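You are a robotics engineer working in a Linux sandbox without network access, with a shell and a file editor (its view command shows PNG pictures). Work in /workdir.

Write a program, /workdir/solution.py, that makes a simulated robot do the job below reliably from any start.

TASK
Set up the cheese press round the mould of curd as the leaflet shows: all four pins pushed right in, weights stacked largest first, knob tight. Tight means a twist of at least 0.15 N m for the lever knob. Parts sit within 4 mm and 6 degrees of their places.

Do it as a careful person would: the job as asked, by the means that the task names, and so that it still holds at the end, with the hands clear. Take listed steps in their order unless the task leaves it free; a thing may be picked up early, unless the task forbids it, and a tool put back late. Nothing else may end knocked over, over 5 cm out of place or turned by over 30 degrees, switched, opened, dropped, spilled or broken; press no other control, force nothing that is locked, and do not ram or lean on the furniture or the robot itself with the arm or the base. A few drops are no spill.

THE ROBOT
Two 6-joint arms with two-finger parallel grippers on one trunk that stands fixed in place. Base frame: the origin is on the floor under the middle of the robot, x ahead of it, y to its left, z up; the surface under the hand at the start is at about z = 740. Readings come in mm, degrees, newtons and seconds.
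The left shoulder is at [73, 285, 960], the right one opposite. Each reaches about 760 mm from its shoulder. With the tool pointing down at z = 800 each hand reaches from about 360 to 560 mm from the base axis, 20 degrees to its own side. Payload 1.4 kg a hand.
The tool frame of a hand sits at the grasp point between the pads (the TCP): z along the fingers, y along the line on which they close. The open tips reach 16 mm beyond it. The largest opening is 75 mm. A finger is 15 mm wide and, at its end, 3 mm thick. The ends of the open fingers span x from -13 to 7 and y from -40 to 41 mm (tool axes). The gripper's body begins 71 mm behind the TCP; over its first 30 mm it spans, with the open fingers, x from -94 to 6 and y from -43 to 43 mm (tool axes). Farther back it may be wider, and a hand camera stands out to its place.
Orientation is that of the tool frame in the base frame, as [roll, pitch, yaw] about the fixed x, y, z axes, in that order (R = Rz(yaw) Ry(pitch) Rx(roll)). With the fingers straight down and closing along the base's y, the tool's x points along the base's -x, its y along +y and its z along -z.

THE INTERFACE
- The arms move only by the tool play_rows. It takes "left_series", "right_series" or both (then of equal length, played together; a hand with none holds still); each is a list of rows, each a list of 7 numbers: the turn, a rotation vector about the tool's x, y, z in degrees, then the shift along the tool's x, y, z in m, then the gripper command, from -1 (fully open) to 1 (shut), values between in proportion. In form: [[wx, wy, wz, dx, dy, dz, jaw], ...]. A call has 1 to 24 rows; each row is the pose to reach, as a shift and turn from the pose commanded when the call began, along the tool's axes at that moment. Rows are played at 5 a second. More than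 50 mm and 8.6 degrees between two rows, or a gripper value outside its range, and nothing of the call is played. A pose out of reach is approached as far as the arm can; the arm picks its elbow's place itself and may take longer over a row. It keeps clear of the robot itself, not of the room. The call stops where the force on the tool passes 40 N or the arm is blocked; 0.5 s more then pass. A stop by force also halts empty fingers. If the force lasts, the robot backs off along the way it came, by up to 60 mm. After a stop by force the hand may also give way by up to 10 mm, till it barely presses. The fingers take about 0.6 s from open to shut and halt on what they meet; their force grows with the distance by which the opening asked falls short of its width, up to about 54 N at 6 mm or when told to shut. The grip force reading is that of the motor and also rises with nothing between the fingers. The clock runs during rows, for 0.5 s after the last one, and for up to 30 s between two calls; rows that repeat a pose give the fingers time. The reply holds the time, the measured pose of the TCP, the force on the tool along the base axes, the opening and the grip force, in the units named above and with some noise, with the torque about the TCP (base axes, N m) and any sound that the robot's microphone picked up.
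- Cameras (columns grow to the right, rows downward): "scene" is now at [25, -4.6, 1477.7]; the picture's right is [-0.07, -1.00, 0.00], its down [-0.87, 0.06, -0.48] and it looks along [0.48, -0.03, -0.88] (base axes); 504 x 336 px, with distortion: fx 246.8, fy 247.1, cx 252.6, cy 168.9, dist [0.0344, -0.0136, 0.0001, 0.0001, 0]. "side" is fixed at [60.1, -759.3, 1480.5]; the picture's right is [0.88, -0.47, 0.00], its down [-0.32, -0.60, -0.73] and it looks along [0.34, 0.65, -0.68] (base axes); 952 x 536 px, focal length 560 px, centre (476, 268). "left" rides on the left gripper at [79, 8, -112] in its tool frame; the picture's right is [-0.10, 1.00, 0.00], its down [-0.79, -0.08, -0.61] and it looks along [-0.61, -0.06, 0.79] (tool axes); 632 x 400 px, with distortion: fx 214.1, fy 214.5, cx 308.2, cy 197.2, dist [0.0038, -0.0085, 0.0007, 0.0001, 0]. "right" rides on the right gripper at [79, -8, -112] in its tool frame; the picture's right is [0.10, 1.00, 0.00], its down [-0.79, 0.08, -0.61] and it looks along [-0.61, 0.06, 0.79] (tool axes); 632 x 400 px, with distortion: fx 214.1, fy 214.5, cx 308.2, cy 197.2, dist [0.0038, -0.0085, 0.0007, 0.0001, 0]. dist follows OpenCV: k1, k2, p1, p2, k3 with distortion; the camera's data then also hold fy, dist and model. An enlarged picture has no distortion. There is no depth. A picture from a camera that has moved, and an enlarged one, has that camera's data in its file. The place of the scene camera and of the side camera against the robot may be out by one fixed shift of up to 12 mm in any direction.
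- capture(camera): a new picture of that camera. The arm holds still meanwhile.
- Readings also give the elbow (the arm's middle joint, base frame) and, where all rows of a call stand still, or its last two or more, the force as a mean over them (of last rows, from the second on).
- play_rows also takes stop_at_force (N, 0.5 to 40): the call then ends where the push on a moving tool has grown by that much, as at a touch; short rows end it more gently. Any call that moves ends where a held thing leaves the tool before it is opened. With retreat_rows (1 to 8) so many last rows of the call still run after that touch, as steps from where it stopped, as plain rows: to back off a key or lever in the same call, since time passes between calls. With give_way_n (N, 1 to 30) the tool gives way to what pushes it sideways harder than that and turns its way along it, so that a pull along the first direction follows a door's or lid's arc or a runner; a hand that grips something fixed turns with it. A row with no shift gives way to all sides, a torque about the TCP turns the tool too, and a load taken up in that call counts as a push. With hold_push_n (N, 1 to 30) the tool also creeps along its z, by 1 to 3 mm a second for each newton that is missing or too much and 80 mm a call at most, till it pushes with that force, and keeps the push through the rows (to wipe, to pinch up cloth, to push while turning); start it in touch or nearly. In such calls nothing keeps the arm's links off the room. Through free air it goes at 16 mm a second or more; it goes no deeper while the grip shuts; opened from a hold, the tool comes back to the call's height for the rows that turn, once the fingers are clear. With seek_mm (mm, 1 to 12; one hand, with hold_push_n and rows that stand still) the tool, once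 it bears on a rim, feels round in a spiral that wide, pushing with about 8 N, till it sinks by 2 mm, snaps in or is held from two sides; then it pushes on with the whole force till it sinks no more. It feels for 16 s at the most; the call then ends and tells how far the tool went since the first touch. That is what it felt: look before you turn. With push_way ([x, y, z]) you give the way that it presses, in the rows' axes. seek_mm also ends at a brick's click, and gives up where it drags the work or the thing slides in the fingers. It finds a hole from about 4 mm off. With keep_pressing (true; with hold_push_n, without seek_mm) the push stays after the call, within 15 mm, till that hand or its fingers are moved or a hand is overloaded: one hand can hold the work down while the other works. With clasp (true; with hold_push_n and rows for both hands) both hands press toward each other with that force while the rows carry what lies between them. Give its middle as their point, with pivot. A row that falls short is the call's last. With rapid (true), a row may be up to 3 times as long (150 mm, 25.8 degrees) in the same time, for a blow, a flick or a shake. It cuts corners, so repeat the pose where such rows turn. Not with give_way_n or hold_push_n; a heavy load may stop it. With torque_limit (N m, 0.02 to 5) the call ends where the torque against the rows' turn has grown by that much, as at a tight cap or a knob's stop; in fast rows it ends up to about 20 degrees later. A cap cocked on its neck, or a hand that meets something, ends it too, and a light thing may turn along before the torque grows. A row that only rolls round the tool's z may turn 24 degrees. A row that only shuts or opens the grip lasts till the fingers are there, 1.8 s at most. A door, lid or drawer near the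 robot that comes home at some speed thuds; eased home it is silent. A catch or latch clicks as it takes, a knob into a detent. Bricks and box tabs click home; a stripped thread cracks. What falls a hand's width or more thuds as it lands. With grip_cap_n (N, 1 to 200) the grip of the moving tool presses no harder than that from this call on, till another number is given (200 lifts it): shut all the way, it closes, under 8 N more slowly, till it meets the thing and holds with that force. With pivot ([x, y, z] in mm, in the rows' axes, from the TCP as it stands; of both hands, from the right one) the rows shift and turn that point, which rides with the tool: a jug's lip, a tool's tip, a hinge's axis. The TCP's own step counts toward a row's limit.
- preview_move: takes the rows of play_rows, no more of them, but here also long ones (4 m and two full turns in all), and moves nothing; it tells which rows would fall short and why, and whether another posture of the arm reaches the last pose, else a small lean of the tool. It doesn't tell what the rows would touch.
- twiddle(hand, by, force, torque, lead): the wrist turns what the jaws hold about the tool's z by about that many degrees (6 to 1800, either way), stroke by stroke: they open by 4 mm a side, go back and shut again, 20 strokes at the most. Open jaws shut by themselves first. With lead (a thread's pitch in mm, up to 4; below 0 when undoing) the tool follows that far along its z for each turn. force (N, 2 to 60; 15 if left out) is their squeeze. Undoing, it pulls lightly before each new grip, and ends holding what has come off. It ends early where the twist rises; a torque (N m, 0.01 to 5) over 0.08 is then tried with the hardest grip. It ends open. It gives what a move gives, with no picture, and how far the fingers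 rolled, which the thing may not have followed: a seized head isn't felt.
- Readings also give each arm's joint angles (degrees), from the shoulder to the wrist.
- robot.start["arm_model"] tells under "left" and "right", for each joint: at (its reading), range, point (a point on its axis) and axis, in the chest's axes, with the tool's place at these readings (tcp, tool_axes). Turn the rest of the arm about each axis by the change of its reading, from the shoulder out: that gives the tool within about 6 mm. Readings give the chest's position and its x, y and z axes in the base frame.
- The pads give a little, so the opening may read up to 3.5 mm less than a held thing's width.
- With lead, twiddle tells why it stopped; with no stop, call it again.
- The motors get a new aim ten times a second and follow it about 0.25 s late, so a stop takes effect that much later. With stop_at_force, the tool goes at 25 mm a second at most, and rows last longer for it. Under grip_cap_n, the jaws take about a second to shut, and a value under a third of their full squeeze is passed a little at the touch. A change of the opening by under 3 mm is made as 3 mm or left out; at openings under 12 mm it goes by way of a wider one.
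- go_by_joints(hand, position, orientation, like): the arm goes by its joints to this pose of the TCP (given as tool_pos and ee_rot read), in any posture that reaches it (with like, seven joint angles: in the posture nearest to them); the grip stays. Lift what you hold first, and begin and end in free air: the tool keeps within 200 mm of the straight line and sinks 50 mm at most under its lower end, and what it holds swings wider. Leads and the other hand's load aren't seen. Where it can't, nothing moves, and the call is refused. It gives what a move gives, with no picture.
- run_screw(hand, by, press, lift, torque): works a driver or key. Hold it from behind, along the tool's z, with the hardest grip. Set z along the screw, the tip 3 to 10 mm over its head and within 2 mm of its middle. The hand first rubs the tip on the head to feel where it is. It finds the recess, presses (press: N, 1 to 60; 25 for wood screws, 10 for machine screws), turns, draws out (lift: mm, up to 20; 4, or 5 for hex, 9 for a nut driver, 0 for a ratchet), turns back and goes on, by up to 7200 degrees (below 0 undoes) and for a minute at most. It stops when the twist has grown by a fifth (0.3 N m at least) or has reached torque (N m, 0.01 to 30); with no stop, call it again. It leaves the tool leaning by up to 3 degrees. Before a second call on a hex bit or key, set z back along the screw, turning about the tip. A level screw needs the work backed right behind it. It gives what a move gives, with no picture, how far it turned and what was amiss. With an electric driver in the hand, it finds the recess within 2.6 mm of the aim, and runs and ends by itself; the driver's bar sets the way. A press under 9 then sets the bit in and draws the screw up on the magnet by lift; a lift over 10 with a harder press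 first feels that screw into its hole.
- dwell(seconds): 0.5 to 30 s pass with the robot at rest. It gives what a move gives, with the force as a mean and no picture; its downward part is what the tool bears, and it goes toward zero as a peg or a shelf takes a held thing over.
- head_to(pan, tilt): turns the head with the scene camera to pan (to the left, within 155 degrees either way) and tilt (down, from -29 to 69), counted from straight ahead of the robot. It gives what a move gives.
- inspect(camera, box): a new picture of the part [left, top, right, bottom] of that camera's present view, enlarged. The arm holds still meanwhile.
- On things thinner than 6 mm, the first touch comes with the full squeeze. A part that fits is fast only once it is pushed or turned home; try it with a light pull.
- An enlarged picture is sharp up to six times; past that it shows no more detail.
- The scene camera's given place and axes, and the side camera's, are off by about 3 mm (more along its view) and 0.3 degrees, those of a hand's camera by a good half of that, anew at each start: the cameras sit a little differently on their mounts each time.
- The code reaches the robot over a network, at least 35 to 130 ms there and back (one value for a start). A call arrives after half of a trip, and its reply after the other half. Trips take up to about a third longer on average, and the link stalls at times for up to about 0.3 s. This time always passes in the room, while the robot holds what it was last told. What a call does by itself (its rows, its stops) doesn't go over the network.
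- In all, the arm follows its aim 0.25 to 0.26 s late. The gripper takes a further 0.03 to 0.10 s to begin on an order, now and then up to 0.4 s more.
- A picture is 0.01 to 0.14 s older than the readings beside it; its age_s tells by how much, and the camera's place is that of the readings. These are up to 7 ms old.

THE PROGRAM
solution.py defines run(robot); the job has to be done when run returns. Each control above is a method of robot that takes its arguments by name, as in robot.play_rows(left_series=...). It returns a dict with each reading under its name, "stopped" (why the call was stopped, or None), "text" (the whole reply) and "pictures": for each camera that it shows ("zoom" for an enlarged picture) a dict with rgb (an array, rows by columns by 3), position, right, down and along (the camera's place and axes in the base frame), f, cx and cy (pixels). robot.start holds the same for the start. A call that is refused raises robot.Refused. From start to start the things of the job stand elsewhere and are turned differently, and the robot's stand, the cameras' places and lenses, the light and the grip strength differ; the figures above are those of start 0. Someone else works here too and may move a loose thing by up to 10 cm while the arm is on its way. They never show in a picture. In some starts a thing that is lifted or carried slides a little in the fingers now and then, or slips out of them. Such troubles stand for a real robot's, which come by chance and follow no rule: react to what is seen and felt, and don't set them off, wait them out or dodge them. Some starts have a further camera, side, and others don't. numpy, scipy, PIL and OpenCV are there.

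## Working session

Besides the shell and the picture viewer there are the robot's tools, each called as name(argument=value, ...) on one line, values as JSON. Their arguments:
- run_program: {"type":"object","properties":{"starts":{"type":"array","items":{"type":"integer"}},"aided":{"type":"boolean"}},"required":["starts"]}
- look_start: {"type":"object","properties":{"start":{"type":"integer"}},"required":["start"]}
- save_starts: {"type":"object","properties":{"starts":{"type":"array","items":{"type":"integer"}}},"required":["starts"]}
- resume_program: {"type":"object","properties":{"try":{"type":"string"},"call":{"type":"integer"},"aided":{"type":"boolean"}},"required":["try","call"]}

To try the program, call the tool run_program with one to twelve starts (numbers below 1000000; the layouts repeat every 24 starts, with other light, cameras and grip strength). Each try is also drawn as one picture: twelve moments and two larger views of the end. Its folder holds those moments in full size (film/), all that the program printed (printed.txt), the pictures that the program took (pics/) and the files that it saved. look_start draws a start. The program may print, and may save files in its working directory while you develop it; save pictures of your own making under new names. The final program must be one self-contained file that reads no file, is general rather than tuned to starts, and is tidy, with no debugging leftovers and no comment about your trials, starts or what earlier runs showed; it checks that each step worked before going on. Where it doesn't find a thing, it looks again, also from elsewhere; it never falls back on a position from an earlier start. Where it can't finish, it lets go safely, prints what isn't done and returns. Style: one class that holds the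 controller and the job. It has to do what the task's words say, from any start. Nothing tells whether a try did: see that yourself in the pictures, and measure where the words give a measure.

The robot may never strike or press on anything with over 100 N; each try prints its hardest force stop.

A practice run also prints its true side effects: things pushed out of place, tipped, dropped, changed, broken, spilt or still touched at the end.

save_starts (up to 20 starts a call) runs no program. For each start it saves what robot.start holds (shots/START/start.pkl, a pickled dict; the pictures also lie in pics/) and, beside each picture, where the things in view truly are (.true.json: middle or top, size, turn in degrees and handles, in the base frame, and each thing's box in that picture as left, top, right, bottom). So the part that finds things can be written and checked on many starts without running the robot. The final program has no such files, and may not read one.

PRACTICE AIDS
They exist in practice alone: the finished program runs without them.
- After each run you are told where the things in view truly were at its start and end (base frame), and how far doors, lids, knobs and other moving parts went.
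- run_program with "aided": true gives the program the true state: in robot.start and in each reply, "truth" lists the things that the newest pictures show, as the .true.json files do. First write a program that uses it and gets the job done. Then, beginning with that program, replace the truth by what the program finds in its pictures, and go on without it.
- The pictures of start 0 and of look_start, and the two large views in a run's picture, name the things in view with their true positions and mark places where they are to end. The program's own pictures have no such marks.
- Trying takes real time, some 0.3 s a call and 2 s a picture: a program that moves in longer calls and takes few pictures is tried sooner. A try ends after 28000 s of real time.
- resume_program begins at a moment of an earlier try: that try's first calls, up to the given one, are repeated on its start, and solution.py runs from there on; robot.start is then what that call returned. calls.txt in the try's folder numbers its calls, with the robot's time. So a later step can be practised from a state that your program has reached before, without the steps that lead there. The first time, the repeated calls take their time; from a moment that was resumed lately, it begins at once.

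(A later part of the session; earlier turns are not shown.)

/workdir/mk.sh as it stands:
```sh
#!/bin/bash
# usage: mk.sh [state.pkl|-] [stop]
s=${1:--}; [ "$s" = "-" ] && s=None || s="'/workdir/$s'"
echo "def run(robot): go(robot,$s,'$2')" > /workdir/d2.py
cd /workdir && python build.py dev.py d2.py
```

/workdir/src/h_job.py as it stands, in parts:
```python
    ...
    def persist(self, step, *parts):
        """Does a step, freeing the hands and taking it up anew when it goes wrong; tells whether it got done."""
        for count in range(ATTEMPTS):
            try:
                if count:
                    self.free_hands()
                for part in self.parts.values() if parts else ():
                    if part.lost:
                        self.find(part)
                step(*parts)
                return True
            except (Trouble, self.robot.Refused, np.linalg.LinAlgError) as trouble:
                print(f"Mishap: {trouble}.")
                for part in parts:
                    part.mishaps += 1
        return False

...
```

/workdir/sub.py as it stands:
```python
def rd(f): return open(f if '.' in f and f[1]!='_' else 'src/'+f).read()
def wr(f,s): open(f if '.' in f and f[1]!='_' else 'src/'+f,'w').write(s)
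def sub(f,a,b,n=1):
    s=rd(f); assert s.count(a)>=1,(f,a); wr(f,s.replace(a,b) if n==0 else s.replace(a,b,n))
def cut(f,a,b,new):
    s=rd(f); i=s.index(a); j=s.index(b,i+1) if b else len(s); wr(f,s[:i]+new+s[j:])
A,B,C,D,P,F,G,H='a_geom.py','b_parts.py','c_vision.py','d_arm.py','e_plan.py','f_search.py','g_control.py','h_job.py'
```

```bash
cd /workdir; export OMP_NUM_THREADS=1; cat /tmp/o1.txt | cut -c1-200 | head -40; sed -n 1,200p src/f_search.py
```

```text
049_start155 [236. 297.] -81 ok leve:L-5/2.7 >(540,390,90) lean30 leve:L20/6.3 >(300,120,-90) leve:R30/4.3 6s
049_start155 [277. 282.] -109 ok leve:L15/1.3 >(540,570,-90) lean30 leve:L30/9.0 >(390,180,-149) leve:R30/4.4 5s
049_start155 [196. 307.] -96 FAIL the lever can't be stood up  6s
049_start156 [ 187. -150.] -88 FAIL the lever can't be stood up  5s
049_start156 [ 246. -143.] -107 ok leve:L20/1.2 >(600,240,-59) lean30 leve:L35/3.0 2s
049_start156 [ 236. -146.] -99 ok leve:L40/2.0 >(390,-270,0) lean30 leve:R15/4.6 >(330,-180,-59) leve:L35/2.8 3s
049_start157 [333. 233.] 97 ok leve:L15/1.2 >(600,300,-120) lean30 leve:L30/7.8 >(420,150,-149) leve:R30/3.8 4s
049_start157 [330. 311.] 108 ok leve:L20/1.2 >(600,510,150) lean30 leve:L30/9.4 >(420,150,-149) leve:R30/3.8 3s
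049_start157 [271. 299.] 66 ok leve:L15/1.5 >(600,510,-29) lean30 leve:L40/7.7 >(300,90,-90) leve:R30/3.7 3s
049_start158 [254. -44.] -94 ok leve:L20/1.2 >(540,540,-29) lean30 leve:L35/6.5 >(300,120,-90) leve:R30/4.2 3s
049_start158 [ 305. -108.] -84 ok leve:R-15/5.2 >(420,-420,29) lean30 leve:R15/7.3 >(360,-450,59) leve:R30/5.5 2s
049_start158 [288. -53.] -103 ok leve:L20/1.2 >(540,540,-29) lean30 leve:L35/6.5 >(300,120,-90) leve:R30/4.2 3s
049_start160 [301. -33.] -97 ok leve:R20/1.1 >(420,270,-59) lean30 leve:L20/5.8 >(360,60,-90) leve:R30/4.1 5s
049_start160 [346. -38.] -118 ok leve:R20/1.2 >(510,180,150) lean30 leve:L15/5.9 >(450,90,-149) leve:R30/4.1 5s
049_start160 [286.  31.] -89 ok leve:R20/1.2 >(510,180,150) lean30 leve:L15/5.9 >(450,90,-149) leve:R30/4.1 4s
049_start161 [295. 317.] -94 ok leve:L15/1.3 >(510,600,150) lean30 leve:L30/5.8 1s
049_start161 [279. 264.] -88 ok leve:L20/1.5 >(420,630,90) lean30 leve:L20/6.8 >(300,300,-90) leve:L-15/4.8 3s
049_start161 [315. 283.] -103 ok leve:L15/1.3 >(480,630,-90) lean30 leve:L30/5.1 1s
049_start162 [319.   9.] -75 ok leve:L20/1.2 >(600,390,59) lean30 leve:L35/6.1 >(360,0,-90) leve:R30/4.0 3s
049_start162 [368. -98.] -104 ok leve:R20/1.2 >(480,210,180) lean30 leve:L15/5.7 >(450,90,-149) leve:R30/3.9 3s
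049_start162 [316. -32.] -95 ok leve:R20/1.1 >(420,240,-59) lean30 leve:L20/5.6 >(330,60,-90) leve:R30/3.9 4s
049_start163 [266. -76.] -103 ok leve:L25/1.2 >(600,450,-29) lean30 leve:L35/6.1 >(300,0,-90) leve:R30/3.9 4s
049_start163 [ 323. -141.] -100 FAIL the lever can't be stood up  5s
049_start163 [272. -81.] -75 ok leve:L20/1.2 >(570,420,59) lean30 leve:L30/5.7 >(300,0,-90) leve:R30/3.9 3s
049_start165 [ 310. -108.] -80 ok leve:L20/1.2 >(600,330,59) lean30 leve:L35/6.0 >(300,30,-90) leve:R30/3.8 4s
049_start165 [294. -53.] -99 ok leve:L20/1.1 >(600,510,-29) lean30 leve:L40/7.5 >(300,-90,-90) leve:R30/3.9 3s
049_start165 [270. -38.] -89 ok leve:L20/1.1 >(600,330,59) lean30 leve:L35/6.0 >(300,30,-90) leve:R30/3.8 3s
049_start166 [271. 267.] -79 ok leve:L20/1.5 >(450,630,90) lean30 leve:L25/7.5 >(330,300,-90) leve:L-15/5.4 2s
049_start166 [310. 293.] -121 ok leve:L15/1.3 >(420,660,-59) lean30 leve:L30/5.5 1s
049_start166 [337. 230.] -91 ok leve:L30/2.2 >(540,690,0) lean30 leve:L40/9.9 >(360,570,119) leve:L-15/5.5 2s
049_start167 [272. 283.] -116 ok leve:L20/1.3 >(390,-240,180) lean30 leve:R15/4.6 >(390,60,180) leve:L20/2.8 2s
049_start167 [190. 308.] -104 FAIL the lever can't be stood up  5s
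049_start167 [237. 307.] -87 ok leve:L0/3.0 >(420,660,119) lean30 leve:L15/6.6 1s
lever 90.0 29 / 33


# ------------------------------------------------------------------------------------------ searching

WORK_AREA, CELL = np.array([(130, -830), (900, 830)]), 3.0
# How the colours show against the table's, in light and in shade: the features' means and spreads.
PALETTE = (("table", (0.01, 0, 0), (0.05, 0.028, 0.007)), ("table", (-0.22, -0.02, -0.017), (0.14, 0.055, 0.013)),
           ("wood", (0.1, 0.49, 0.035), (0.09, 0.07, 0.015)), ("wood", (-0.23, 0.69, 0.06), (0.17, 0.11, 0.03)),
           ("white steel shiny", (0.19, 0.23, -0.015), (0.15, 0.07, 0.012)),
           ("brown", (-0.23, 0.58, -0.13), (0.18, 0.08, 0.025)), ("black", (-0.52, 0.06, -0.06), (0.18, 0.045, 0.012)),
           ("red", (-0.17, 0.69, -0.43), (0.16, 0.11, 0.06)), ("green", (-0.19, 0.04, 0.34), (0.16, 0.04, 0.05)),
           ("yellow", (0.14, 0.64, 0.19), (0.12, 0.08, 0.027)))
UNMODELLED = ("robot", "hand", "leaflet", "stranger", "unseen")  # things whose looks aren't known
TWINS = dict(knob=(0, 30), frame=(0, 180), lever=(0, 180), pin=(0, 180))  # turns that only edges tell apart
LOW = 45.0  # things lower than this above the table hide nothing, and a part may lie on them


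def in_view(view, points):
    pixels, depth = project(view, points)
    return (depth > 20) & (pixels > 0).all(-1) & (pixels < view.size - 1).all(-1)


def within(lines, points, margin):
    return (points[..., :2] @ lines[:, :2].T + lines[:, 2]).max(-1) < -margin


def in_reach(points):
    return np.hypot(points[..., 0] - 73, np.abs(points[..., 1]) - 285) < 730


def grid(area, height=0.0, cell=CELL):
    xs, ys = np.meshgrid(*[np.arange(low, high, cell) for low, high in area.T], indexing="ij")
    return np.stack([xs, ys, 0 * xs + TABLE + height], -1)


def colour_shares(view):
    """For each colour of the palette, how likely each pixel is to show it."""
    if not hasattr(view, "shares"):
        features = np.log(cv2.GaussianBlur(view.rgb, (0, 0), 0.7) + 10) @ FEATURES.T.astype(np.float32)
        points = grid(np.array([(220, -600), (650, 700)]), 0, 6)
        columns, rows = project(view, points[in_view(view, points)])[0].astype(int).T
        samples = features[rows, columns]
        blue = samples[(samples[:, 1] < -0.1) & (samples[:, 0] > 3.4)]
        features -= np.median(blue, 0) if len(blue) > 50 else (3.79, -0.27, 0.01)
        odds = np.array([(4 + (((features - mean) / spread) ** 2).sum(-1)) ** -3.5 / spread.prod()
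                         for mean, spread in np.float32([row[1:] for row in PALETTE])])
        view.shares = odds / odds.sum(0)
    return view.shares


def covered(view, things, margin=1):
    """The pixels that things take up: for each colour, and last those of their tall pieces."""
    masks = np.zeros((len(COLOUR) + 1, *view.size[::-1]), np.uint8)
    for thing in things:
        for piece in thing.form.pieces:
            corners = carry(thing.pose, piece.corners)
            pixels, depth = project(view, corners)
            layers = [*COLOUR.values()] if thing.kind in UNMODELLED else [piece.colour]
            for layer in layers + [-1] * int(corners[:, 2].max() > TABLE + LOW) if depth.min() > 5 else ():
                cv2.fillConvexPoly(masks[layer], cv2.convexHull(pixels.round().astype(np.int32)), 1)
    return np.array([cv2.dilate(mask, np.ones((2 * margin + 1,) * 2)) for mask in masks]) > 0


def evidence(view, form, known, table):
    """How much each pixel on the table speaks for a shape, by a colour of its own that is unaccounted for, or against."""
    margins = [copy_at(thing, shifted(thing.pose, (x, y, 0)))
               for thing in known if thing.kind == "leaflet" for x in (-22, 22) for y in (-22, 22)]
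    masks, (result, top) = covered(view, known + margins), np.zeros((2, *view.size[::-1]), np.float32)
    masks[COLOUR["table"]], doubt = True, np.where(masks[-1], np.float32(-0.2), np.float32(-1))
    for (names, *_), share in zip(PALETTE, colour_shares(view)):
        colours = [COLOUR[name] for name in names.split()]
        own = bool(form.colours & set(colours))
        result += share * np.where(masks[colours].any(0), doubt * (0.3 if own else 1), np.float32(1 if own else -0.3))
    points = grid(WORK_AREA, 0, 6)
    pixels = project(view, points[in_view(view, points) & within(table, points, 6)])[0].round().astype(np.int32)
    return result * (cv2.fillConvexPoly(top, cv2.convexHull(pixels), 1) if len(pixels) else 0)


def plan_view(views, images, area, height=0.0):
    """Images that go with the views, laid on a level plane; later views go over earlier ones."""
    points = grid(area, height)
    result = np.zeros(points.shape[:2], np.float32)
    for view, image in zip(views, images):
        pixels, depth = project(view, points)
        pixels[depth < 20] = -9
        cv2.remap(image, pixels.astype(np.float32), None, cv2.INTER_LINEAR, result, cv2.BORDER_TRANSPARENT)
    return result


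def filling(form, lie):
    """Evenly spread points that fill a shape as it lies on the ground, in a few level slices."""
    corners = carry(lie, form.edges[:, :3])
    low, high = corners.min(0), corners.max(0)
    shares = np.arange(1, 8000)[:, None] * 1.22074 ** -np.arange(1.0, 4.0) % 1
    points, slices = low + shares * (high - low), steps(0, high[2], np.clip(form.radius / 8, 5, 16))
    points[:, 2] = slices[(shares[:, 2] * len(slices)).astype(int)]
    return points[distance(form, carry(inverse(lie), points)) < 0.5][:int(60 + form.radius / 2)]


def likely_places(views, images, form, lie, yaws, table, count):
    """The poses on the table at which a shape takes in most of the evidence, with the mean of that."""
    points, spots = filling(form, lie), grid(WORK_AREA, 0, 10)
    spots = spots[np.any([in_view(view, spots) for view in views], 0) & within(table, spots, -20)][:, :2]
    if len(spots) < 4:
        return []
    pad = int(np.hypot(points[:, 0], points[:, 1]).max() / CELL) + 2
    area = np.array([spots.min(0) - pad * CELL, spots.max(0) + (pad + 1) * CELL])
    cells = grid(area)
    layers = {height: plan_view(views, images, area, height) for height in np.unique(points[:, 2])}
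    cells = cells[pad:-pad, pad:-pad]
    best, turned = np.zeros((2, *cells.shape[:2]), np.float32)
    for yaw in yaws:
        offsets = (points @ turn(Z * yaw)[:2].T / CELL).round().astype(int) + pad
        score = np.zeros_like(best)
        for (i, j), height in zip(offsets, points[:, 2]):
            score += layers[height][i:i + len(best), j:j + best.shape[1]]
        turned[score > best] = yaw
        best = np.maximum(best, score)
    best *= (within(table, cells, 0) & in_reach(cells)) / np.float32(len(points))
    found = []
    while len(found) < count and best.max() > 0.05:
        i, j = np.unravel_index(best.argmax(), best.shape)
        found.append((best[i, j], upright(cells[i, j], turned[i, j]) @ lie))
        cv2.circle(best, (int(j), int(i)), int(min(form.radius, 45) / CELL), 0, -1)
    return found


def settle(form, place, view, props):
    """Slides a pose along the line of sight to where the shape rests on one of the props, or else on the table."""
    centre, bottom = carry(place, form.centre), carry(place, form.edges[:, :3])[:, 2].min()
    heights, sight = np.arange(0.0, 200.0, 1.5), view.pose[:3, 3] - centre
    shifts = np.outer(heights + TABLE - bottom, sight / max(sight[2], 30))
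    free = gaps_between(props, part_spheres(form, place)[:, :3] + shifts[:, None], 0.0, 5.0) > -2.5
    rests = [k + 1 for k in np.flatnonzero(free[1:-1] & ~free[:-2]) + 1
             if heights[k] < 6 or cast(props, centre + shifts[k], -Z[None])[0][0] < centre[2] - bottom + 8]
    return shifted(place, shifts[max([k for k in rests if heights[k] < LOW], default=0 if free[0] else min(rests, default=0))])


def judge(view, image, thing, known, turns, shifts):
    """Fits a thing to a view within the turns and shifts, and scores how well its edges and colours are borne out."""
    fit([view], [thing], [freedom([thing], carry(thing.pose, thing.form.centre), turns, shifts)], known, 1, (4, 2.5))
    inside, near, around = [covered(view, [thing], margin).any(0) for margin in (0, 2, 5)]
    weight = cv2.blur(inside.astype(np.float32), (3, 3)) ** 4
    match = ((image * weight).sum() - 0.5 * np.maximum(image[around & ~near], 0).sum()) / (weight.sum() + 10)
    thing.score = thing.support * min(thing.seen / 15, 1) + 0.5 * match
    return thing


def search(views, kind, known, table, dropped=False):
    """Looks for a thing among the known ones; gives what it finds, the likeliest first.

    A part that may have been dropped is also looked for toppled, lying on other things and propped against them.
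    """
    form, finds = SHAPES[kind], []
    images = [evidence(view, form, known, table) for view in views]
    blots = [cv2.dilate(cv2.erode(image, np.ones((3, 3))), np.ones((5, 5))) for image in images]

    def try_out(place, turns, shifts, handicap, props):
        points = carry(place, list(itertools.product(*zip(form.low, form.high))))
        view, image = max(zip(views, images), key=lambda pair: (in_view(pair[0], points).sum(), pair[0].focal[0]))
        thing = Record(kind=kind, form=form, pose=settle(form, place, view, props), handicap=handicap)
        finds.append(judge(view, image, thing, known, turns, shifts))
        thing.pose, thing.score = settle(form, thing.pose, view, props), thing.score - handicap

    props = [thing for thing in known if dropped and thing.kind not in UNMODELLED]
    for tumble in [0] + (TUMBLES[kind].angles if dropped and kind in TUMBLES else []):
        plain = kind in ROUND and tumble % 180 == 0
        yaws = [0] if plain else range(-20, 21, 4) if kind == "leaflet" else range(0, 360, 5 if form.radius > 60 else 10)
        turns, shift = 0 if plain and kind != "knob" else np.clip(400 / form.radius, 3, 10), max(form.radius / 25, 5)
        places = likely_places(views, blots, form, lying(kind, tumble), yaws, table, 5)
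        for (share, place), yaw in itertools.product(places, TWINS.get(kind, (0,))):
            if share > 0.5 * places[0][0]:
                place, handicap = about(place[:3, 3], Z * yaw) @ place, 0.05 * (tumble != 0)
                try_out(place, (0, 0, turns), (shift, shift, 0), handicap, props)
                if finds[-1].pose[2, 3] > place[2, 3] + 3:
                    try_out(place, (0, 0, turns), (shift, shift, 0), handicap + 0.03, ())
    for thing in sorted(finds, key=lambda thing: -thing.score)[:3 * dropped]:
        try_out(thing.pose, (9, 9, 3), 4, thing.handicap + 0.1, props)
    return sorted(finds, key=lambda thing: -thing.score)


def lies_alike(thing, place):
    """Whether a thing lies much as it would at another pose."""
    length, angle = apart(thing.pose, place)
    return length < 15 and (angle_between(thing.pose[:3, 2], place[:3, 2]) if thing.kind in ROUND else angle) < 25


def table_top(views):
    """The lines that bound as much of the table as the pictures show."""
    blue = (plan_view(views, [colour_shares(view)[:2].sum(0) for view in views], WORK_AREA) > 0.7).astype(np.uint8)
    _, labels, stats, _ = cv2.connectedComponentsWithStats(cv2.morphologyEx(blue, cv2.MORPH_OPEN, np.ones((5, 5))))
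    large = 1 + np.flatnonzero(stats[1:, cv2.CC_STAT_AREA] > 2000)
    return ConvexHull(WORK_AREA[0] + CELL * np.argwhere(np.isin(labels, large))).equations


def strangers(views, known, table):
    """Tall obstacles over the large patches of the table that neither show its colour nor are explained."""
    points = grid(WORK_AREA)
    images = [(1 - colour_shares(view)[:2].sum(0)) * ~covered(view, known).any(0) for view in views]
    odd = (plan_view(views, images, WORK_AREA) > 0.9) & within(table, points, 10)
```

```bash
cd /workdir; export OMP_NUM_THREADS=1; (./all.sh > /tmp/o3.txt 2>&1 &) ; cat src/a_geom.py src/c_vision.py
```

```text
"""Sets up a lever cheese press with two soft arms.

The parts are known by their shapes. Their outlines are fitted to the pictures of the head's camera to lay
out the table, and to those of the hands' cameras to tell where a hand and what it holds truly are.
Lengths are in mm, poses are 4 x 4 matrices in the base frame, angles are in degrees unless said otherwise.
"""
import contextlib
import functools
import itertools
from types import SimpleNamespace as Record

import cv2
import numpy as np
from scipy.ndimage import distance_transform_edt
from scipy.sparse.csgraph import dijkstra
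from scipy.spatial import ConvexHull
from scipy.spatial.transform import Rotation

X, Y, Z = np.eye(3)
TABLE = 740.0
Trouble = type("Trouble", (Exception,), {"__doc__": "A step went wrong and has to be taken up anew."})


# ---------------------------------------------------------------------------------------------- poses

def unit(v):
    return v / (np.linalg.norm(v, axis=-1, keepdims=True) + 1e-12)


def turn(vector):
    """The matrix of a rotation vector given in degrees."""
    return cv2.Rodrigues(np.radians(np.asarray(vector, float)))[0]


def turn_of(matrix):
    return Rotation.from_matrix(matrix[:3, :3]).as_rotvec(degrees=True)


def pose(position=(0, 0, 0), rotation=None):
    result = np.eye(4)
    result[:3, 3] = position
    if rotation is not None:
        result[:3, :3] = rotation
    return result


def upright(position, yaw=0.0):
    return pose(position, turn(Z * yaw))


def inverse(a):
    return pose(-a[:3, :3].T @ a[:3, 3], a[:3, :3].T)


def carry(a, points):
    return np.asarray(points, float) @ a[:3, :3].T + a[:3, 3]


def shifted(a, by):
    return pose(a[:3, 3] + by, a[:3, :3])


def about(centre, vector):
    """The motion that turns by a rotation vector about a point."""
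    rotation = turn(vector)
    return pose(centre - rotation @ centre, rotation)


def between(a, b, share):
    return pose(a[:3, 3] + share * (b[:3, 3] - a[:3, 3]), turn(share * turn_of(b @ inverse(a))) @ a[:3, :3])


def apart(a, b):
    """The distance and the angle between two poses."""
    return np.linalg.norm(a[:3, 3] - b[:3, 3]), np.linalg.norm(turn_of(a @ inverse(b)))


def bearing(vector):
    return np.degrees(np.arctan2(vector[1], vector[0]))


def wrap(angle, period=360.0):
    return (angle + period / 2) % period - period / 2


def angle_between(a, b):
    return np.degrees(np.arccos(np.clip(unit(a) @ unit(b), -1, 1)))


# --------------------------------------------------------------------------------------------- shapes

# Colours are given against the table's: brightness, red over blue and green over both, in logarithms.
COLOURS = dict(table=(0, 0, 0), room=(0.2, 0.4, 0.03), wood=(0, 0.6, 0.04), brown=(-0.3, 0.57, -0.14),
               white=(0, 0.35, 0), steel=(0.15, 0.17, -0.03), black=(-0.45, 0.06, -0.05),
               red=(-0.2, 0.7, -0.42), green=(-0.2, 0.04, 0.33), yellow=(0.12, 0.62, 0.16),
               shiny=(0.15, 0.17, -0.03))
COLOUR = {name: index for index, name in enumerate(COLOURS)}


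def hull(corners, colour="black"):
    planes = np.unique(ConvexHull(corners).equations.round(6), axis=0)
    return Record(planes=planes, corners=np.asarray(corners, float), colour=COLOUR[colour], straight=False, rounded=0)


def block(x, y, z, colour="black", rounded=0.0):
    """A box by its spans; a single number is a width about zero."""
    spans = [sorted(s) if np.ndim(s) else [-s / 2, s / 2] for s in (x, y, z)]
    planes = np.array([[*(sign * axis), -sign * span[sign > 0]]
                       for axis, span in zip(np.eye(3), spans) for sign in (-1, 1)])
    return Record(planes=planes, corners=np.array(list(itertools.product(*spans)), float),
                  colour=COLOUR[colour], straight=True, rounded=rounded)


def rod(radius, span, colour="black", at=(0, 0, 0), axis=Z, rounded=(0, 0)):
    """A cylinder along an axis through a point; the rims of its two ends may be rounded."""
    side = Y if axis[0] else X
    frame = pose(at, np.c_[side, np.cross(axis, side), axis])
    corners = carry(frame, [turn(Z * angle) @ (radius, 0, z) for angle in range(0, 360, 18) for z in span])
    return Record(planes=None, radius=radius, span=span, frame=frame, back=inverse(frame), rounded=rounded,
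                  corners=corners, colour=COLOUR[colour])


def piece_distance(piece, points):
    if piece.planes is not None:
        over = piece.planes[:, :3] @ points.T + piece.planes[:, 3:]
        if not piece.straight:
            return over.max(0)
    else:
        x, y, z = piece.back[:3, :3] @ points.T + piece.back[:3, 3:]
        over = np.array([np.sqrt(x * x + y * y) - piece.radius, np.maximum(piece.span[0] - z, z - piece.span[1])])
    return np.sqrt((np.maximum(over, 0) ** 2).sum(0)) + np.minimum(over.max(0), 0)


def distance(form, points):
    """The signed distance of points from a shape, in the shape's own axes."""
    result = np.min([piece_distance(piece, points) for piece in form.pieces], axis=0)
    for cut in form.cuts:
        result = np.maximum(result, -piece_distance(cut, points))
    return result


def piece_crossing(piece, origin, rays):
    """Where rays enter and leave a convex piece; they miss it where entering comes later."""
    if piece.planes is not None:
        rate = piece.planes[:, :3] @ rays.T + 1e-12
        at = -(piece.planes @ np.r_[origin, 1])[:, None] / rate
        return np.where(rate < 0, at, -np.inf).max(0), np.where(rate > 0, at, np.inf).min(0)
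    start, way = carry(piece.back, origin), piece.back[:3, :3] @ rays.T + 1e-12
    square, along = (way[:2] ** 2).sum(0), start[:2] @ way[:2]
    gap = along ** 2 - square * (start[:2] @ start[:2] - piece.radius ** 2)
    root = np.sqrt(np.maximum(gap, 0))
    ends = (np.array(piece.span)[:, None] - start[2]) / way[2]
    enter, leave = np.maximum((-along - root) / square, ends.min(0)), np.minimum((root - along) / square, ends.max(0))
    return np.where(gap > 0, enter, np.inf), leave


def cast(things, origin, rays):
    """How far each unit ray goes, and the colour that it meets."""
    reach = np.where(rays[:, 2] < -0.05, (TABLE - origin[2]) / np.minimum(rays[:, 2], -0.05), 1e4)
    colour = np.where(reach < 1e4, COLOUR["table"], COLOUR["room"])
    reach = np.full(len(rays), 1e4)
    for thing in things:
        form, start, way = thing.form, carry(inverse(thing.pose), origin), rays @ thing.pose[:3, :3]
        toward = form.centre - start
        near = np.flatnonzero(toward @ toward - (way @ toward) ** 2 < form.radius ** 2)
        if not len(near):
            continue
        way = way[near]
        gaps = [piece_crossing(cut, start, way) for cut in form.cuts]
        for piece in form.pieces:
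            enter, leave = piece_crossing(piece, start, way)
            for gap_in, gap_out in gaps:
                enter = np.where((gap_in <= enter) & (enter < gap_out), gap_out, enter)
            first = (enter < leave) & (enter > 0) & (enter < reach[near])
            reach[near[first]], colour[near[first]] = enter[first], piece.colour
    return reach, colour


def steps(low, high, spacing):
    count = max(1, round((high - low) / spacing))
    return low + (np.arange(count) + 0.5) * (high - low) / count


def piece_edges(piece, spacing):
    """Points on a piece's edges, each with the edge's direction, its two faces' normals and its rounding."""
    rows = []
    if piece.planes is None:
        axes = piece.frame[:3, :3]
        for end, rounded, face in zip(piece.span, piece.rounded, (-Z, Z)):
            for angle in steps(0, 2 * np.pi, min(spacing / piece.radius, 0.3)):
                out = np.array([np.cos(angle), np.sin(angle), 0])
                rows.append(np.r_[carry(piece.frame, out * piece.radius + Z * end), axes @ np.cross(Z, out),
                                  axes @ out, axes @ face, rounded])
    else:
        touching = np.abs(piece.corners @ piece.planes[:, :3].T + piece.planes[:, 3]) < 1e-2
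        for i, j in itertools.combinations(range(len(piece.planes)), 2):
            ends, faces = piece.corners[touching[:, i] & touching[:, j]], piece.planes[[i, j], :3]
            if len(ends) == 2 and faces[0] @ faces[1] < 0.8:
                way, length = unit(ends[1] - ends[0]), np.linalg.norm(ends[1] - ends[0])
                rows += [np.r_[ends[0] + along * way, way, *faces, piece.rounded] for along in steps(0, length, spacing)]
    return np.array(rows, float).reshape(-1, 13)


def shape(pieces, cuts=(), rims=(), spacing=1.5):
    """A solid made of pieces less cuts, with points along its true edges; rims add only their edges.

    It is searched for by the colours of its first two pieces.
    """
    form = Record(pieces=list(pieces), cuts=list(cuts), spacing=spacing, colours={piece.colour for piece in pieces[:2]})
    corners = np.vstack([piece.corners for piece in pieces])
    form.low, form.high = corners.min(0), corners.max(0)
    form.centre, form.radius = (form.low + form.high) / 2, np.linalg.norm(form.high - form.low) / 2
    rows = np.vstack([piece_edges(piece, spacing) for piece in [*pieces, *cuts, *rims]])
    filled = sum(distance(form, rows[:, :3] + 0.2 * (i * rows[:, 6:9] + j * rows[:, 9:12])) < 0
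                 for i in (-1, 1) for j in (-1, 1))
    rows[filled != 1, 12] = 0
    form.edges = rows[filled % 2 == 1]
    return form


def outline(form, eye):
    """A shape's edges as seen from the eye: points as if sharp, points as rounded, and directions."""
    sharp, tangent, rounded = form.edges[:, :3], form.edges[:, 3:6], form.edges[:, 12:]
    corner = form.edges[:, 6:9] + form.edges[:, 9:12]
    grazing = unit(np.cross(sharp - eye, tangent))
    lean = (grazing * corner).sum(1, keepdims=True)
    bulge = np.where(np.abs(lean) > 1, grazing * np.sign(lean), unit(corner))
    rows = [np.c_[sharp, sharp + rounded * (bulge - corner), tangent][((np.abs(lean) > 1) | (rounded < 2))[:, 0]]]
    for piece in form.pieces:
        if piece.planes is None:
            local, axes = carry(piece.back, eye), piece.frame[:3, :3]
            spread = np.arccos(min(piece.radius / (np.hypot(*local[:2]) + 1e-9), 1))
            heights = steps(piece.span[0] + piece.rounded[0], piece.span[1] - piece.rounded[1], form.spacing)
            for angle in np.arctan2(local[1], local[0]) + np.array([-spread, spread]):
                out = np.array([np.cos(angle), np.sin(angle), 0])
                line = carry(piece.frame, out * piece.radius + np.outer(heights, Z))
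                line = line[np.abs(distance(form, line + 0.2 * axes @ out) - 0.2) < 0.1]
                rows.append(np.c_[line, line, np.tile(axes[:, 2], (len(line), 1))])
    return np.split(np.vstack(rows), 3, axis=1)


# --------------------------------------------------------------------------------------------- vision

FEATURES = np.array([[0.25, 0.25, 0.25], [0.7, 0.0, -0.7], [-0.5, 1.0, -0.5]])


def contrast_table():
    """For each pair of colours, the way in which the features must change from one to the other, if known."""
    values = np.array(list(COLOURS.values()), float)
    change = values[None] - values[:, None]
    dark = np.arange(len(values)) == COLOUR["black"]
    change[..., 0] *= np.where(dark[None] | dark[:, None], 1.0, 0.15)
    shiny, woods = COLOUR["shiny"], [COLOUR["wood"], COLOUR["brown"]]
    change[woods, shiny, 0], change[shiny, woods, 0] = 0.7, -0.7
    return np.where(np.linalg.norm(change, axis=-1, keepdims=True) > 0.3, unit(change), 0.0)


CONTRAST = contrast_table()


def make_view(picture):
    rgb = picture["rgb"].astype(np.float32)
    axes = Rotation.from_matrix(np.c_[picture["right"], picture["down"], picture["along"]]).as_matrix()
    return Record(pose=pose(picture["position"], axes), rgb=rgb, size=np.array(rgb.shape[1::-1]), slopes={},
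                  focal=np.array([picture["f"], picture.get("fy", picture["f"])]),
                  middle=np.array([picture["cx"], picture["cy"]]) - 0.5, bend=picture.get("dist", np.zeros(5)))


def project(view, points):
    """Pixels and depths of points."""
    local = carry(inverse(view.pose), points)
    flat = np.clip(local[..., :2] / np.maximum(local[..., 2:], 1.0), -2, 2)
    square = np.minimum((flat ** 2).sum(-1, keepdims=True), 3.4)
    flat = flat * (1 + view.bend[0] * square + view.bend[1] * square ** 2) \
        + 2 * flat * (flat @ view.bend[[3, 2]])[..., None] + square * view.bend[[3, 2]]
    return flat * view.focal + view.middle, local[..., 2]


def zoom_box(view, points, least):
    """The part of a view that shows the points, no smaller than a share of it."""
    pixels = project(view, points)[0]
    low, high = pixels.min(0), pixels.max(0)
    half = view.size / 2 * np.clip(((high - low + 16) / view.size).max(), least, 1)
    middle = np.clip((low + high) / 2, half, view.size - half)
    return [int(value) for value in np.r_[middle - half, middle + half]]


def slopes(view, blur):
    """The picture's slopes along its columns and rows, in features and relative to its brightness."""
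    if blur not in view.slopes:
        smooth = cv2.GaussianBlur(view.rgb, (0, 0), blur)
        level = cv2.GaussianBlur(view.rgb.mean(2), (0, 0), 2.5 * blur)[..., None] + 25
        features = smooth @ FEATURES.T.astype(np.float32)
        view.slopes[blur] = [cv2.Sobel(features, cv2.CV_32F, *way) * (blur + 0.5) * 0.3 / level
                             for way in ((1, 0), (0, 1))]
    return view.slopes[blur]


def response(view, edges, pixels, blur):
    """How strongly the picture shows each edge at each of its pixels (edges by trials by 2)."""
    grid = pixels.astype(np.float32)
    across, down = [cv2.remap(image, grid, None, cv2.INTER_LINEAR) for image in slopes(view, blur)]
    change = across * edges.normal[:, None, :1] + down * edges.normal[:, None, 1:]
    along = down * edges.normal[:, None, :1] - across * edges.normal[:, None, 1:]
    known = edges.contrast.any(1)[:, None]
    strength = np.where(known, (change * edges.contrast[:, None]).sum(2), 0.7 * np.linalg.norm(change, axis=2))
    return np.maximum(strength - 0.5 * np.linalg.norm(along, axis=2), 0)


def visible_edges(view, things, screens, gap=3.0):
    """Points on the things' edges that the view should show, about gap pixels apart."""
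    eye, rows = view.pose[:3, 3], []
    for index, thing in enumerate(things):
        sharp, own, tangents = outline(thing.form, carry(inverse(thing.pose), eye))
        points, ways = carry(thing.pose, sharp), tangents @ thing.pose[:3, :3].T
        pixels, depth = project(view, points)
        length = np.linalg.norm(project(view, points + ways * thing.form.spacing)[0] - pixels, axis=1)
        keep = (depth > 20) & (pixels > 3).all(1) & (pixels < view.size - 4).all(1)
        keep &= (np.arange(len(own)) * 0.618 % 1 < length / gap) & (length * depth > 0.2 * view.focal[0])
        rows.append(np.c_[own, tangents, points, ways, depth, np.full(len(own), index)][keep])
    rows = np.vstack(rows)
    sight = rows[:, 6:9] - eye
    span = np.linalg.norm(sight, axis=1)
    aside = unit(np.cross(sight, rows[:, 9:12])) * (1.2 * rows[:, 12:13] / view.focal[0])
    reach, colour = cast([*things, *screens], eye, unit(np.vstack([sight, sight - aside, sight + aside])))
    reach, colour = reach.reshape(3, -1), colour.reshape(3, -1)
    keep = (reach[0] > span - 1.5 - 2.5 * np.sqrt(np.linalg.norm(aside, axis=1))) & (reach.min(0) > span - 15)
    edges = Record(own=rows[keep, :3], tangent=rows[keep, 3:6], owner=rows[keep, 13].astype(int),
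                   contrast=CONTRAST[colour[1, keep], colour[2, keep]])
    place_edges(view, things, edges)
    return edges


def place_edges(view, things, edges):
    poses = np.array([thing.pose for thing in things])[edges.owner]
    edges.point = np.einsum("nij,nj->ni", poses[:, :3, :3], edges.own) + poses[:, :3, 3]
    ways = np.einsum("nij,nj->ni", poses[:, :3, :3], edges.tangent)
    edges.pixel, edges.depth = project(view, edges.point)
    along = unit(project(view, edges.point + 0.3 * ways)[0] - edges.pixel)
    edges.normal = np.c_[-along[:, 1], along[:, 0]]


def among(thing, things):
    return any(thing is other for other in things)


def freedom(members, centre, turns, shifts, axes=np.eye(3)):
    """Lets things or views move together; turns and shifts say how far that is likely, about or along each axis."""
    spread = np.diag(np.r_[np.broadcast_to(turns, 3), np.broadcast_to(shifts, 3)].astype(float))
    return Record(members=members, centre=np.array(centre, float),
                  modes=np.kron(np.eye(2), axes) @ spread[:, spread.any(0)])


def pixel_rates(view, things, edges, freedoms):
    """How the edges' pixels move with each mode of each freedom (edges by 2 by modes)."""
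    local = carry(inverse(view.pose), edges.point)
    lens = np.zeros((len(local), 2, 3))
    lens[:, 0, 0], lens[:, 1, 1], lens[:, :, 2] = 1, 1, -local[:, :2] / local[:, 2:]
    lens = lens * (view.focal / local[:, 2:])[..., None] @ view.pose[:3, :3].T
    blocks = []
    for free in freedoms:
        moves = np.array([among(item, free.members) for item in [*things, view]], float)
        arm = (edges.point - free.centre)[:, None]
        motion = np.cross(np.radians(free.modes[:3].T)[None], arm) + free.modes[3:].T
        blocks.append(lens @ motion.transpose(0, 2, 1) * (moves[edges.owner] - moves[-1])[:, None, None])
    return np.concatenate(blocks, axis=2)


def apply_step(freedoms, step):
    for free in freedoms:
        twist, step = free.modes @ step[:free.modes.shape[1]], step[free.modes.shape[1]:]
        motion = shifted(about(free.centre, twist[:3]), twist[3:])
        for member in free.members:
            member.pose = motion @ member.pose


def rough_step(view, things, screens, freedoms):
    """The move within the freedoms that lays the edges best on the picture, by ever narrower random trials."""
    edges = visible_edges(view, things, screens, gap=6.0)
    size = sum(free.modes.shape[1] for free in freedoms)
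    keep = pixel_rates(view, things, edges, freedoms).any((1, 2))
    if keep.sum() < 8:
        return np.zeros(size)
    keep &= np.arange(len(keep)) * 0.382 % 1 < 260 / keep.sum()
    edges = Record(**{name: values[keep] for name, values in vars(edges).items()})
    rates = pixel_rates(view, things, edges, freedoms).astype(np.float32)
    power, ways = np.linalg.eigh(np.einsum("nai,naj->ij", rates, rates) / len(rates))
    rng, trials = np.random.default_rng(0), np.zeros((1, size))
    for blur, count, reach in ((3.0, 1500, np.inf), (3.0, 500, 4.0), (1.5, 500, 2.5), (1.5, 400, 1.2)):
        spread = ways * np.minimum(reach / np.sqrt(np.maximum(power, 1e-9)), 1.2 if reach == np.inf else 0.5)
        fresh = trials[rng.integers(len(trials), size=count)] + rng.normal(size=(count, size)) @ spread.T
        trials = np.vstack([trials, fresh])
        strength = response(view, edges, edges.pixel[:, None] + (rates @ trials.T).transpose(0, 2, 1), blur)
        score = (strength / (strength + 0.1)).mean(0) - 0.002 * (trials ** 2).sum(1)
        trials = trials[np.argsort(-score)[:12]]
    return trials[0]


def edge_peaks(view, edges, width):
    """The four likeliest places of each edge along its normal, with their weights."""
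    offsets = np.arange(-width, width + 0.1, 0.5)
    strength = response(view, edges, edges.pixel[:, None] + offsets[:, None] * edges.normal[:, None], 0.7)
    before, here, after = strength[:, :-2], strength[:, 1:-1], strength[:, 2:]
    weight = np.where((here > before) & (here >= after) & (here > 0.02), here ** 2 / (here ** 2 + 0.005), 0)
    place = offsets[1:-1] + 0.25 * (after - before) / np.maximum(2 * here - before - after, 1e-6)
    best = np.argsort(-weight, axis=1)[:, :4]
    return np.take_along_axis(place, best, 1), np.take_along_axis(weight, best, 1)


def fit(views, things, freedoms, screens=(), rough=0, widths=(8, 4, 2.5)):
    """Moves things and views within their freedoms till the edges lie on the pictures.

    The first few freedoms, as many as rough says, are searched widely one by one before all are refined together.
    Gives each thing the number of its edge points in view and the share of them that the pictures bear out,
    and returns the covariance of the modes.
    """
    size = sum(free.modes.shape[1] for free in freedoms)
    total, firmness = np.zeros(size), np.eye(size)
    for free, first in zip(freedoms[:rough], np.cumsum([0] + [free.modes.shape[1] for free in freedoms])):
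        step = rough_step(views[0], things, screens, [free])
        apply_step([free], step)
        total[first:first + len(step)] = step
    for width in widths:
        seen = [(view, visible_edges(view, things, screens)) for view in views]
        seen = [(view, edges) for view, edges in seen if len(edges.owner)]
        if not seen:
            for thing in things:
                thing.seen, thing.support = 0, 0.0
            return firmness
        rates = np.vstack([np.einsum("na,nai->ni", edges.normal, pixel_rates(view, things, edges, freedoms))
                           for view, edges in seen])
        place, weight = map(np.vstack, zip(*[edge_peaks(view, edges, width) for view, edges in seen]))
        step = np.zeros(size)
        for spread in np.geomspace(width / 2, max(width / 6, 0.6), 10):
            miss = place - (rates @ step)[:, None]
            share = weight * np.exp(-0.5 * (miss / spread) ** 2)
            share /= (share.sum(1, keepdims=True) + 0.15) * 4 * spread ** 2
            firmness = rates.T @ (rates * share.sum(1, keepdims=True)) + np.eye(size)
            step += np.linalg.solve(firmness, rates.T @ (share * miss).sum(1) - total - step)
        apply_step(freedoms, step)
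        total += step
    owner = np.concatenate([edges.owner for _, edges in seen])
    borne = (weight * (np.abs(place - (rates @ step)[:, None]) < 1.0)).max(1)
    for index, thing in enumerate(things):
        thing.seen = int((owner == index).sum())
        thing.support = borne[owner == index].sum() / max(thing.seen, 1)
    return np.linalg.inv(firmness)
```

```bash
cd /workdir; sed -n 262,316p src/g_control.py; cat build.py
```

```text
        return copy_at(make_view(picture), lens.pose)

    def press_parts(self):
        return [part for part in self.parts.values() if part.mounted]

    def follow_slip(self, part, views, hand):
        """Moves the held part in the fingers if the pictures show it clearly better elsewhere."""
        best, around = Record(merit=-1), [hand, *self.others(part)]
        for turns, shifts, handicap in SLIPS[:2] if part.kind == "pin" and len(views) == 1 else SLIPS:
            handicap *= 1 if len(views) > 1 else 2
            if best.merit < 0.8 - handicap:
                trial = copy_at(part, part.pose)
                loose = freedom([trial], carry(hand.pose, PAD), turns, shifts, hand.pose[:3, :3])
                fit(views[::-1], [trial], [loose], around, handicap > 0, (4, 2.5))
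                trial.merit = trial.support - handicap
                best = trial if trial.merit > best.merit else best
        part.pose = best.pose

    def match(self, arm, hand, views, above, focus, seated, width):
        """Fits the hand, what it holds and the things about it to its pictures and to any from above.

        The part in focus is searched for more widely, and in all directions if it has just been seated.
        Where there are enlarged pictures, only the press counts beside these parts. Gives how many edge points
        the surroundings should show, and how many of them are borne out.
        """
        before, press, held, close = hand.pose, self.press_parts(), [arm.held] * bool(arm.held), len(views) > 1
        rates = tool_rates(arm, arm.link)
        prior = rates @ arm.faults.cov @ rates.T
        modes = np.linalg.cholesky(prior)
        freedoms = [Record(members=[*views, hand, *held], centre=before[:3, 3], modes=modes)]
        bodies = [[thing] for thing in self.others(*press, *self.rack, *held) if thing.kind not in UNMODELLED] + [self.rack]
        sought = [focus] if seated else next((body for body in [press, *bodies] if among(focus, body)), [])
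        bodies = [body for body in bodies if body and (among(focus, body) or not close)]
        if sought:
            turns, shifts = (0, 0, min(300 / sought[0].form.radius, 8)), (3, 3, 0)
            if focus.askew:
                turns, shifts = (3, 3, turns[2]), 3
            if seated:
                turns, shifts = SEATED.get(focus.kind, (1.5, (1.5, 1.5, 3)))
            freedoms.append(freedom(sought, carry(focus.pose, focus.form.centre), width * np.array(turns),
                                    width * np.array(shifts), focus.pose[:3, :3] if seated else np.eye(3)))
        rough = len(freedoms)
        freedoms += [freedom(held, carry(before, PAD), 0.5, 0.5)] * len(held)
        freedoms += [freedom([part], part.pose[:3, 3], 0, (0.6, 0.6, 0)) for part in press[1:] if part is not focus]
        freedoms += [freedom(body, body[0].pose[:3, 3], (0, 0, 0.4), (0.8, 0.8, 0))
                     for body in bodies + [press] * bool(press and not close) if not among(focus, body)]
        loose = [thing for body in bodies for thing in body]
        if above:
            freedoms.append(freedom(above, before[:3, 3], 0.3, 4))
            fit(above, press, freedoms[-1:], [hand, *held], 1, (6, 3))
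        spread = fit(above + views, press + held + loose, freedoms, [hand, self.fixtures[0]], rough, (6, 4, 2.5))
        gain = arm.faults.cov @ rates.T @ np.linalg.inv(prior)
        for _ in range(3):
            now = self.tool(arm)
            amend(arm, gain @ np.r_[turn_of(hand.pose @ inverse(now)), (hand.pose - now)[:3, 3]])
import sys,glob
parts=[open(f).read() for f in sorted(glob.glob('/workdir/src/*.py'))]
src=''.join(parts)
for f in sys.argv[1:]: src+='\n\n'+open(f).read()
open('/workdir/solution.py','w').write(src); compile(src,'solution.py','exec'); print(src.count('\n'),'lines')
```

```bash
cd /workdir; export OMP_NUM_THREADS=1; while pgrep -f fake.py >/dev/null; do sleep 3; done; cut -c1-220 /tmp/o3.txt; cat > e.py <<'E'
from sub import *
sub(A,'''Trouble = type("Trouble", (Exception,), {"__doc__": "A step went wrong and has to be taken up anew."})''','''Trouble = RuntimeError  # raised where a step has gone wrong and is to be taken up anew''')
sub(H,"except (Trouble, self.robot.Refused, np.linalg.LinAlgError) as trouble:","except (Trouble, self.robot.Refused, ValueError, IndexError) as trouble:")
E
python e.py; ./mk.sh - none
```

```text
0 bar:L40/4.2 pin0:R0/3.4 >(300,-240,-59) pin1:R0/3.3 >(360,-510,0) leve:L45/4.0 pin2:R0/3.4 >(330,-210,-59) red:R35/1.6 stroke r14/40 | 8s cpu, 664s sim
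1 bar:R20/4.3 >(300,-570,59) fram:R50/9.5 >(475,-59,-158) bar:R35/2.4 pin0:R-10/4.9 >(390,60,-59) pin1:R0/3.8 >(390,60,-29) leve:L15/5.4 >(360,120,-149) leve:R30/3.6 pin2:R0/4.9 >(390,60,-29) pin3:R0/3.8 >(390,60,-29) gr
2 bar:R20/4.7 >(390,-570,-150) fram:L50/1.1 >(490,-60,-119) bar:R35/3.0 pin0:R0/3.3 >(360,60,-29) pin1:R0/3.4 >(390,-450,-90) leve:R30/4.2 pin2:R0/3.4 >(360,-240,-59) pin3:R5/3.3 >(360,-240,-59) gree:R30/1.6 stroke r15/4
3 bar:R20/4.1 >(420,-600,-150) fram:R50/2.3 >(459,-45,-119) bar:R35/2.4 pin0:R0/3.3 >(360,-240,-59) pin1:R5/3.0 >(360,-240,-59) leve:R30/3.9 pin2:R15/3.0 >(300,-240,-59) red:R30/1.5 stroke r16/40 | 8s cpu, 743s sim
4 bar:R20/4.6 >(390,-600,59) fram:R50/2.3 >(504,-120,-119) bar:R35/2.9 pin0:R20/2.8 >(390,-30,0) leve:R30/4.2 pin2:R15/3.2 >(360,-60,-29) red:R45/1.9 stroke r15/40 | 11s cpu, 713s sim
5 bar:R20/4.6 >(360,-540,59) fram:L50/1.3 >(445,-15,-110) bar:R35/2.8 pin0:R20/3.2 >(360,150,29) pin1:R15/2.8 >(480,-330,29) leve:R30/4.0 pin2:R-5/3.8 >(300,-210,-90) red:R50/3.0 stroke r15/40 | 8s cpu, 719s sim
6 bar:R15/4.6 >(390,-570,59) fram:R50/9.7 >(490,-90,-166) fram:L50/2.4 >(489,-90,-119) bar:R35/2.7 pin0:R10/3.8 >(360,-30,0) pin1:R10/2.9 >(450,-390,29) leve:R30/4.0 pin2:R10/3.0 >(300,-210,-59) pin3:R15/3.0 >(450,-390,2
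7 bar:L20/3.7 >(300,630,59) fram:L50/2.5 >(444,300,-119) bar:L30/2.0 pin0:R0/3.3 >(420,-60,-29) pin1:R0/3.2 >(420,-60,-29) leve:L20/3.3 pin2:R0/3.4 >(420,-60,-29) pin3:R0/3.3 >(420,-60,-29) gree:L30/1.6 knob:R50/3.1 stro
8 bar:L35/5.2 >(510,690,29) fram:L50/1.2 >(429,165,-80) bar:L35/2.9 pin0:R0/3.3 >(390,-120,-59) pin1:R0/3.2 >(390,-120,-59) pin2:R0/3.4 >(390,-120,-59) pin3:R0/3.4 >(390,-150,-59) gree:R45/1.9 stroke l14/40 | 14s cpu, 75
9 bar:R20/4.4 >(420,-570,59) fram:L50/1.2 >(445,-29,-110) bar:R35/2.6 pin0:R-10/4.0 >(330,-270,-59) pin1:R0/3.6 >(330,-420,-90) leve:R30/3.9 pin2:R0/3.5 >(300,-240,-59) red:R30/1.5 stroke r16/40 | 8s cpu, 722s sim
10 bar:L15/4.4 >(270,660,90) fram:L50/1.4 >(415,195,-70) bar:L25/1.9 pin0:L0/3.4 >(240,-60,-90) pin1:L0/3.3 >(240,-90,-90) pin2:R0/3.5 >(360,-180,-29) pin3:R5/3.5 >(360,-180,-29) gree:R50/2.2 stroke l13/40 | 13s cpu, 740
11 blac:R20/2.8 >(480,-390,0) fram:L50/1.2 >(475,-15,-119) bar:R40/2.9 pin0:R0/3.5 >(390,-210,-29) pin1:R0/3.5 >(390,-210,-29) leve:R30/4.6 pin2:R0/3.6 >(390,-210,-29) pin3:R0/3.5 >(390,-210,-29) gree:R35/1.7 stroke r15/
12 fram:R50/2.4 >(460,-14,-80) bar:L35/2.5 pin0:R-10/3.8 >(300,-210,-59) pin1:R0/3.4 >(330,-480,-90) pin2:R0/3.7 >(330,-480,-90) red:R35/1.6 stroke r13/40 | 10s cpu, 672s sim
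13 bar:R25/4.0 >(420,-570,-29) fram:L50/1.3 >(459,-29,-119) bar:R35/2.3 pin0:R0/3.9 >(390,-270,-59) pin1:R0/3.4 >(330,-480,29) leve:L15/5.7 >(300,90,-90) leve:R30/3.7 pin2:R0/3.6 >(360,-210,-29) pin3:R0/3.7 >(420,-330,-5
14 bar:R20/5.1 >(420,-450,-120) blac:R25/2.8 >(510,-510,-149) fram:L50/1.4 >(460,0,-119) bar:R35/3.2 pin0:R10/3.7 >(360,120,29) pin1:R15/3.0 >(450,-330,-29) leve:R30/4.2 pin2:R5/3.4 >(270,-270,-90) red:R40/1.7 stroke r16
15 leve:R15/5.7 >(480,-570,180) bar:L30/3.5 >(480,480,0) blac:R20/2.8 >(510,-330,-149) fram:R50/9.4 >(490,-90,-167) fram:L50/2.4 >(489,-90,-120) bar:L20/4.1 >(360,150,-90) pin0:R15/3.0 >(360,-270,-59) leve:R30/3.9 pin2:R
16 bar:R20/4.4 >(420,-600,150) fram:R50/2.3 >(504,-120,-119) bar:R35/2.6 pin0:R20/2.8 >(420,30,0) leve:R30/4.1 pin2:R20/3.0 >(390,-30,0) red:R35/1.6 stroke r15/40 | 9s cpu, 697s sim
17 bar:L30/4.8 >(420,690,0) fram:L50/2.4 >(490,269,-119) bar:L35/2.8 pin0:R5/2.9 >(390,0,0) pin1:R10/2.8 >(390,0,0) leve:L-15/4.7 pin2:R15/2.9 >(420,0,0) pin3:R15/3.1 >(360,-30,0) gree:L50/2.3 stroke l15/40 | 14s cpu, 74
18 bar:R20/4.7 >(420,-600,59) blac:R25/2.9 >(420,90,-45) fram:L70/1.9 >(490,-135,-109) bar:R35/2.8 pin0:R10/3.1 >(390,-540,-29) pin1:R15/2.7 >(450,-480,0) leve:R30/4.2 pin2:R15/3.0 >(360,-60,-29) red:R30/1.6 stroke r16/4
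19 bar:R20/4.1 >(420,-600,0) fram:R50/2.3 >(490,-90,-119) bar:R35/2.4 pin0:R20/2.7 >(390,30,0) pin1:R5/3.0 >(330,-570,0) leve:R30/4.0 pin2:R10/3.1 >(300,-240,-59) pin3:R15/3.1 >(450,-420,0) gree:R30/1.6 stroke r16/40 | 1
20 bar:L20/3.7 >(390,630,29) pan:L50/3.2 >(360,-300,105) fram:L50/2.5 >(474,314,-119) bar:L30/2.0 pin0:L15/2.7 >(390,30,-29) pin1:L15/2.7 >(390,30,-29) leve:L25/4.1 pin2:R15/3.0 >(390,30,-29) pin3:L20/3.2 yell:L35/1.7 st
21 bar:R20/3.8 >(480,-540,-29) fram:L60/2.2 >(460,-60,-119) bar:R35/2.1 pin0:R5/3.4 >(360,60,0) pin1:R10/2.9 >(420,-480,-59) leve:R30/3.8 pin2:R10/3.1 >(300,-240,-59) red:R30/1.5 stroke r16/40 | 12s cpu, 729s sim
22 bar:L40/5.9 >(570,630,29) fram:L50/2.4 >(490,270,-119) bar:L40/3.3 pin0:R5/3.2 >(450,-180,-59) pin1:R5/3.1 >(450,-180,-59) leve:L-15/4.7 pin2:R5/3.3 >(450,-180,-59) pin3:L10/3.1 >(420,60,-59) red:R50/3.3 stroke l15/40
23 bar:R40/9.9 >(450,-210,150) fram:L50/11.6 >(445,299,161) fram:L30/2.9 >(444,300,-119) bar:L45/5.6 >(360,600,-90) pin0:R0/3.4 >(360,-180,-29) pin1:R0/3.3 >(360,-180,-29) leve:L20/3.2 pin2:R0/3.4 >(390,-150,-29) pin3:L5
2361 lines
```

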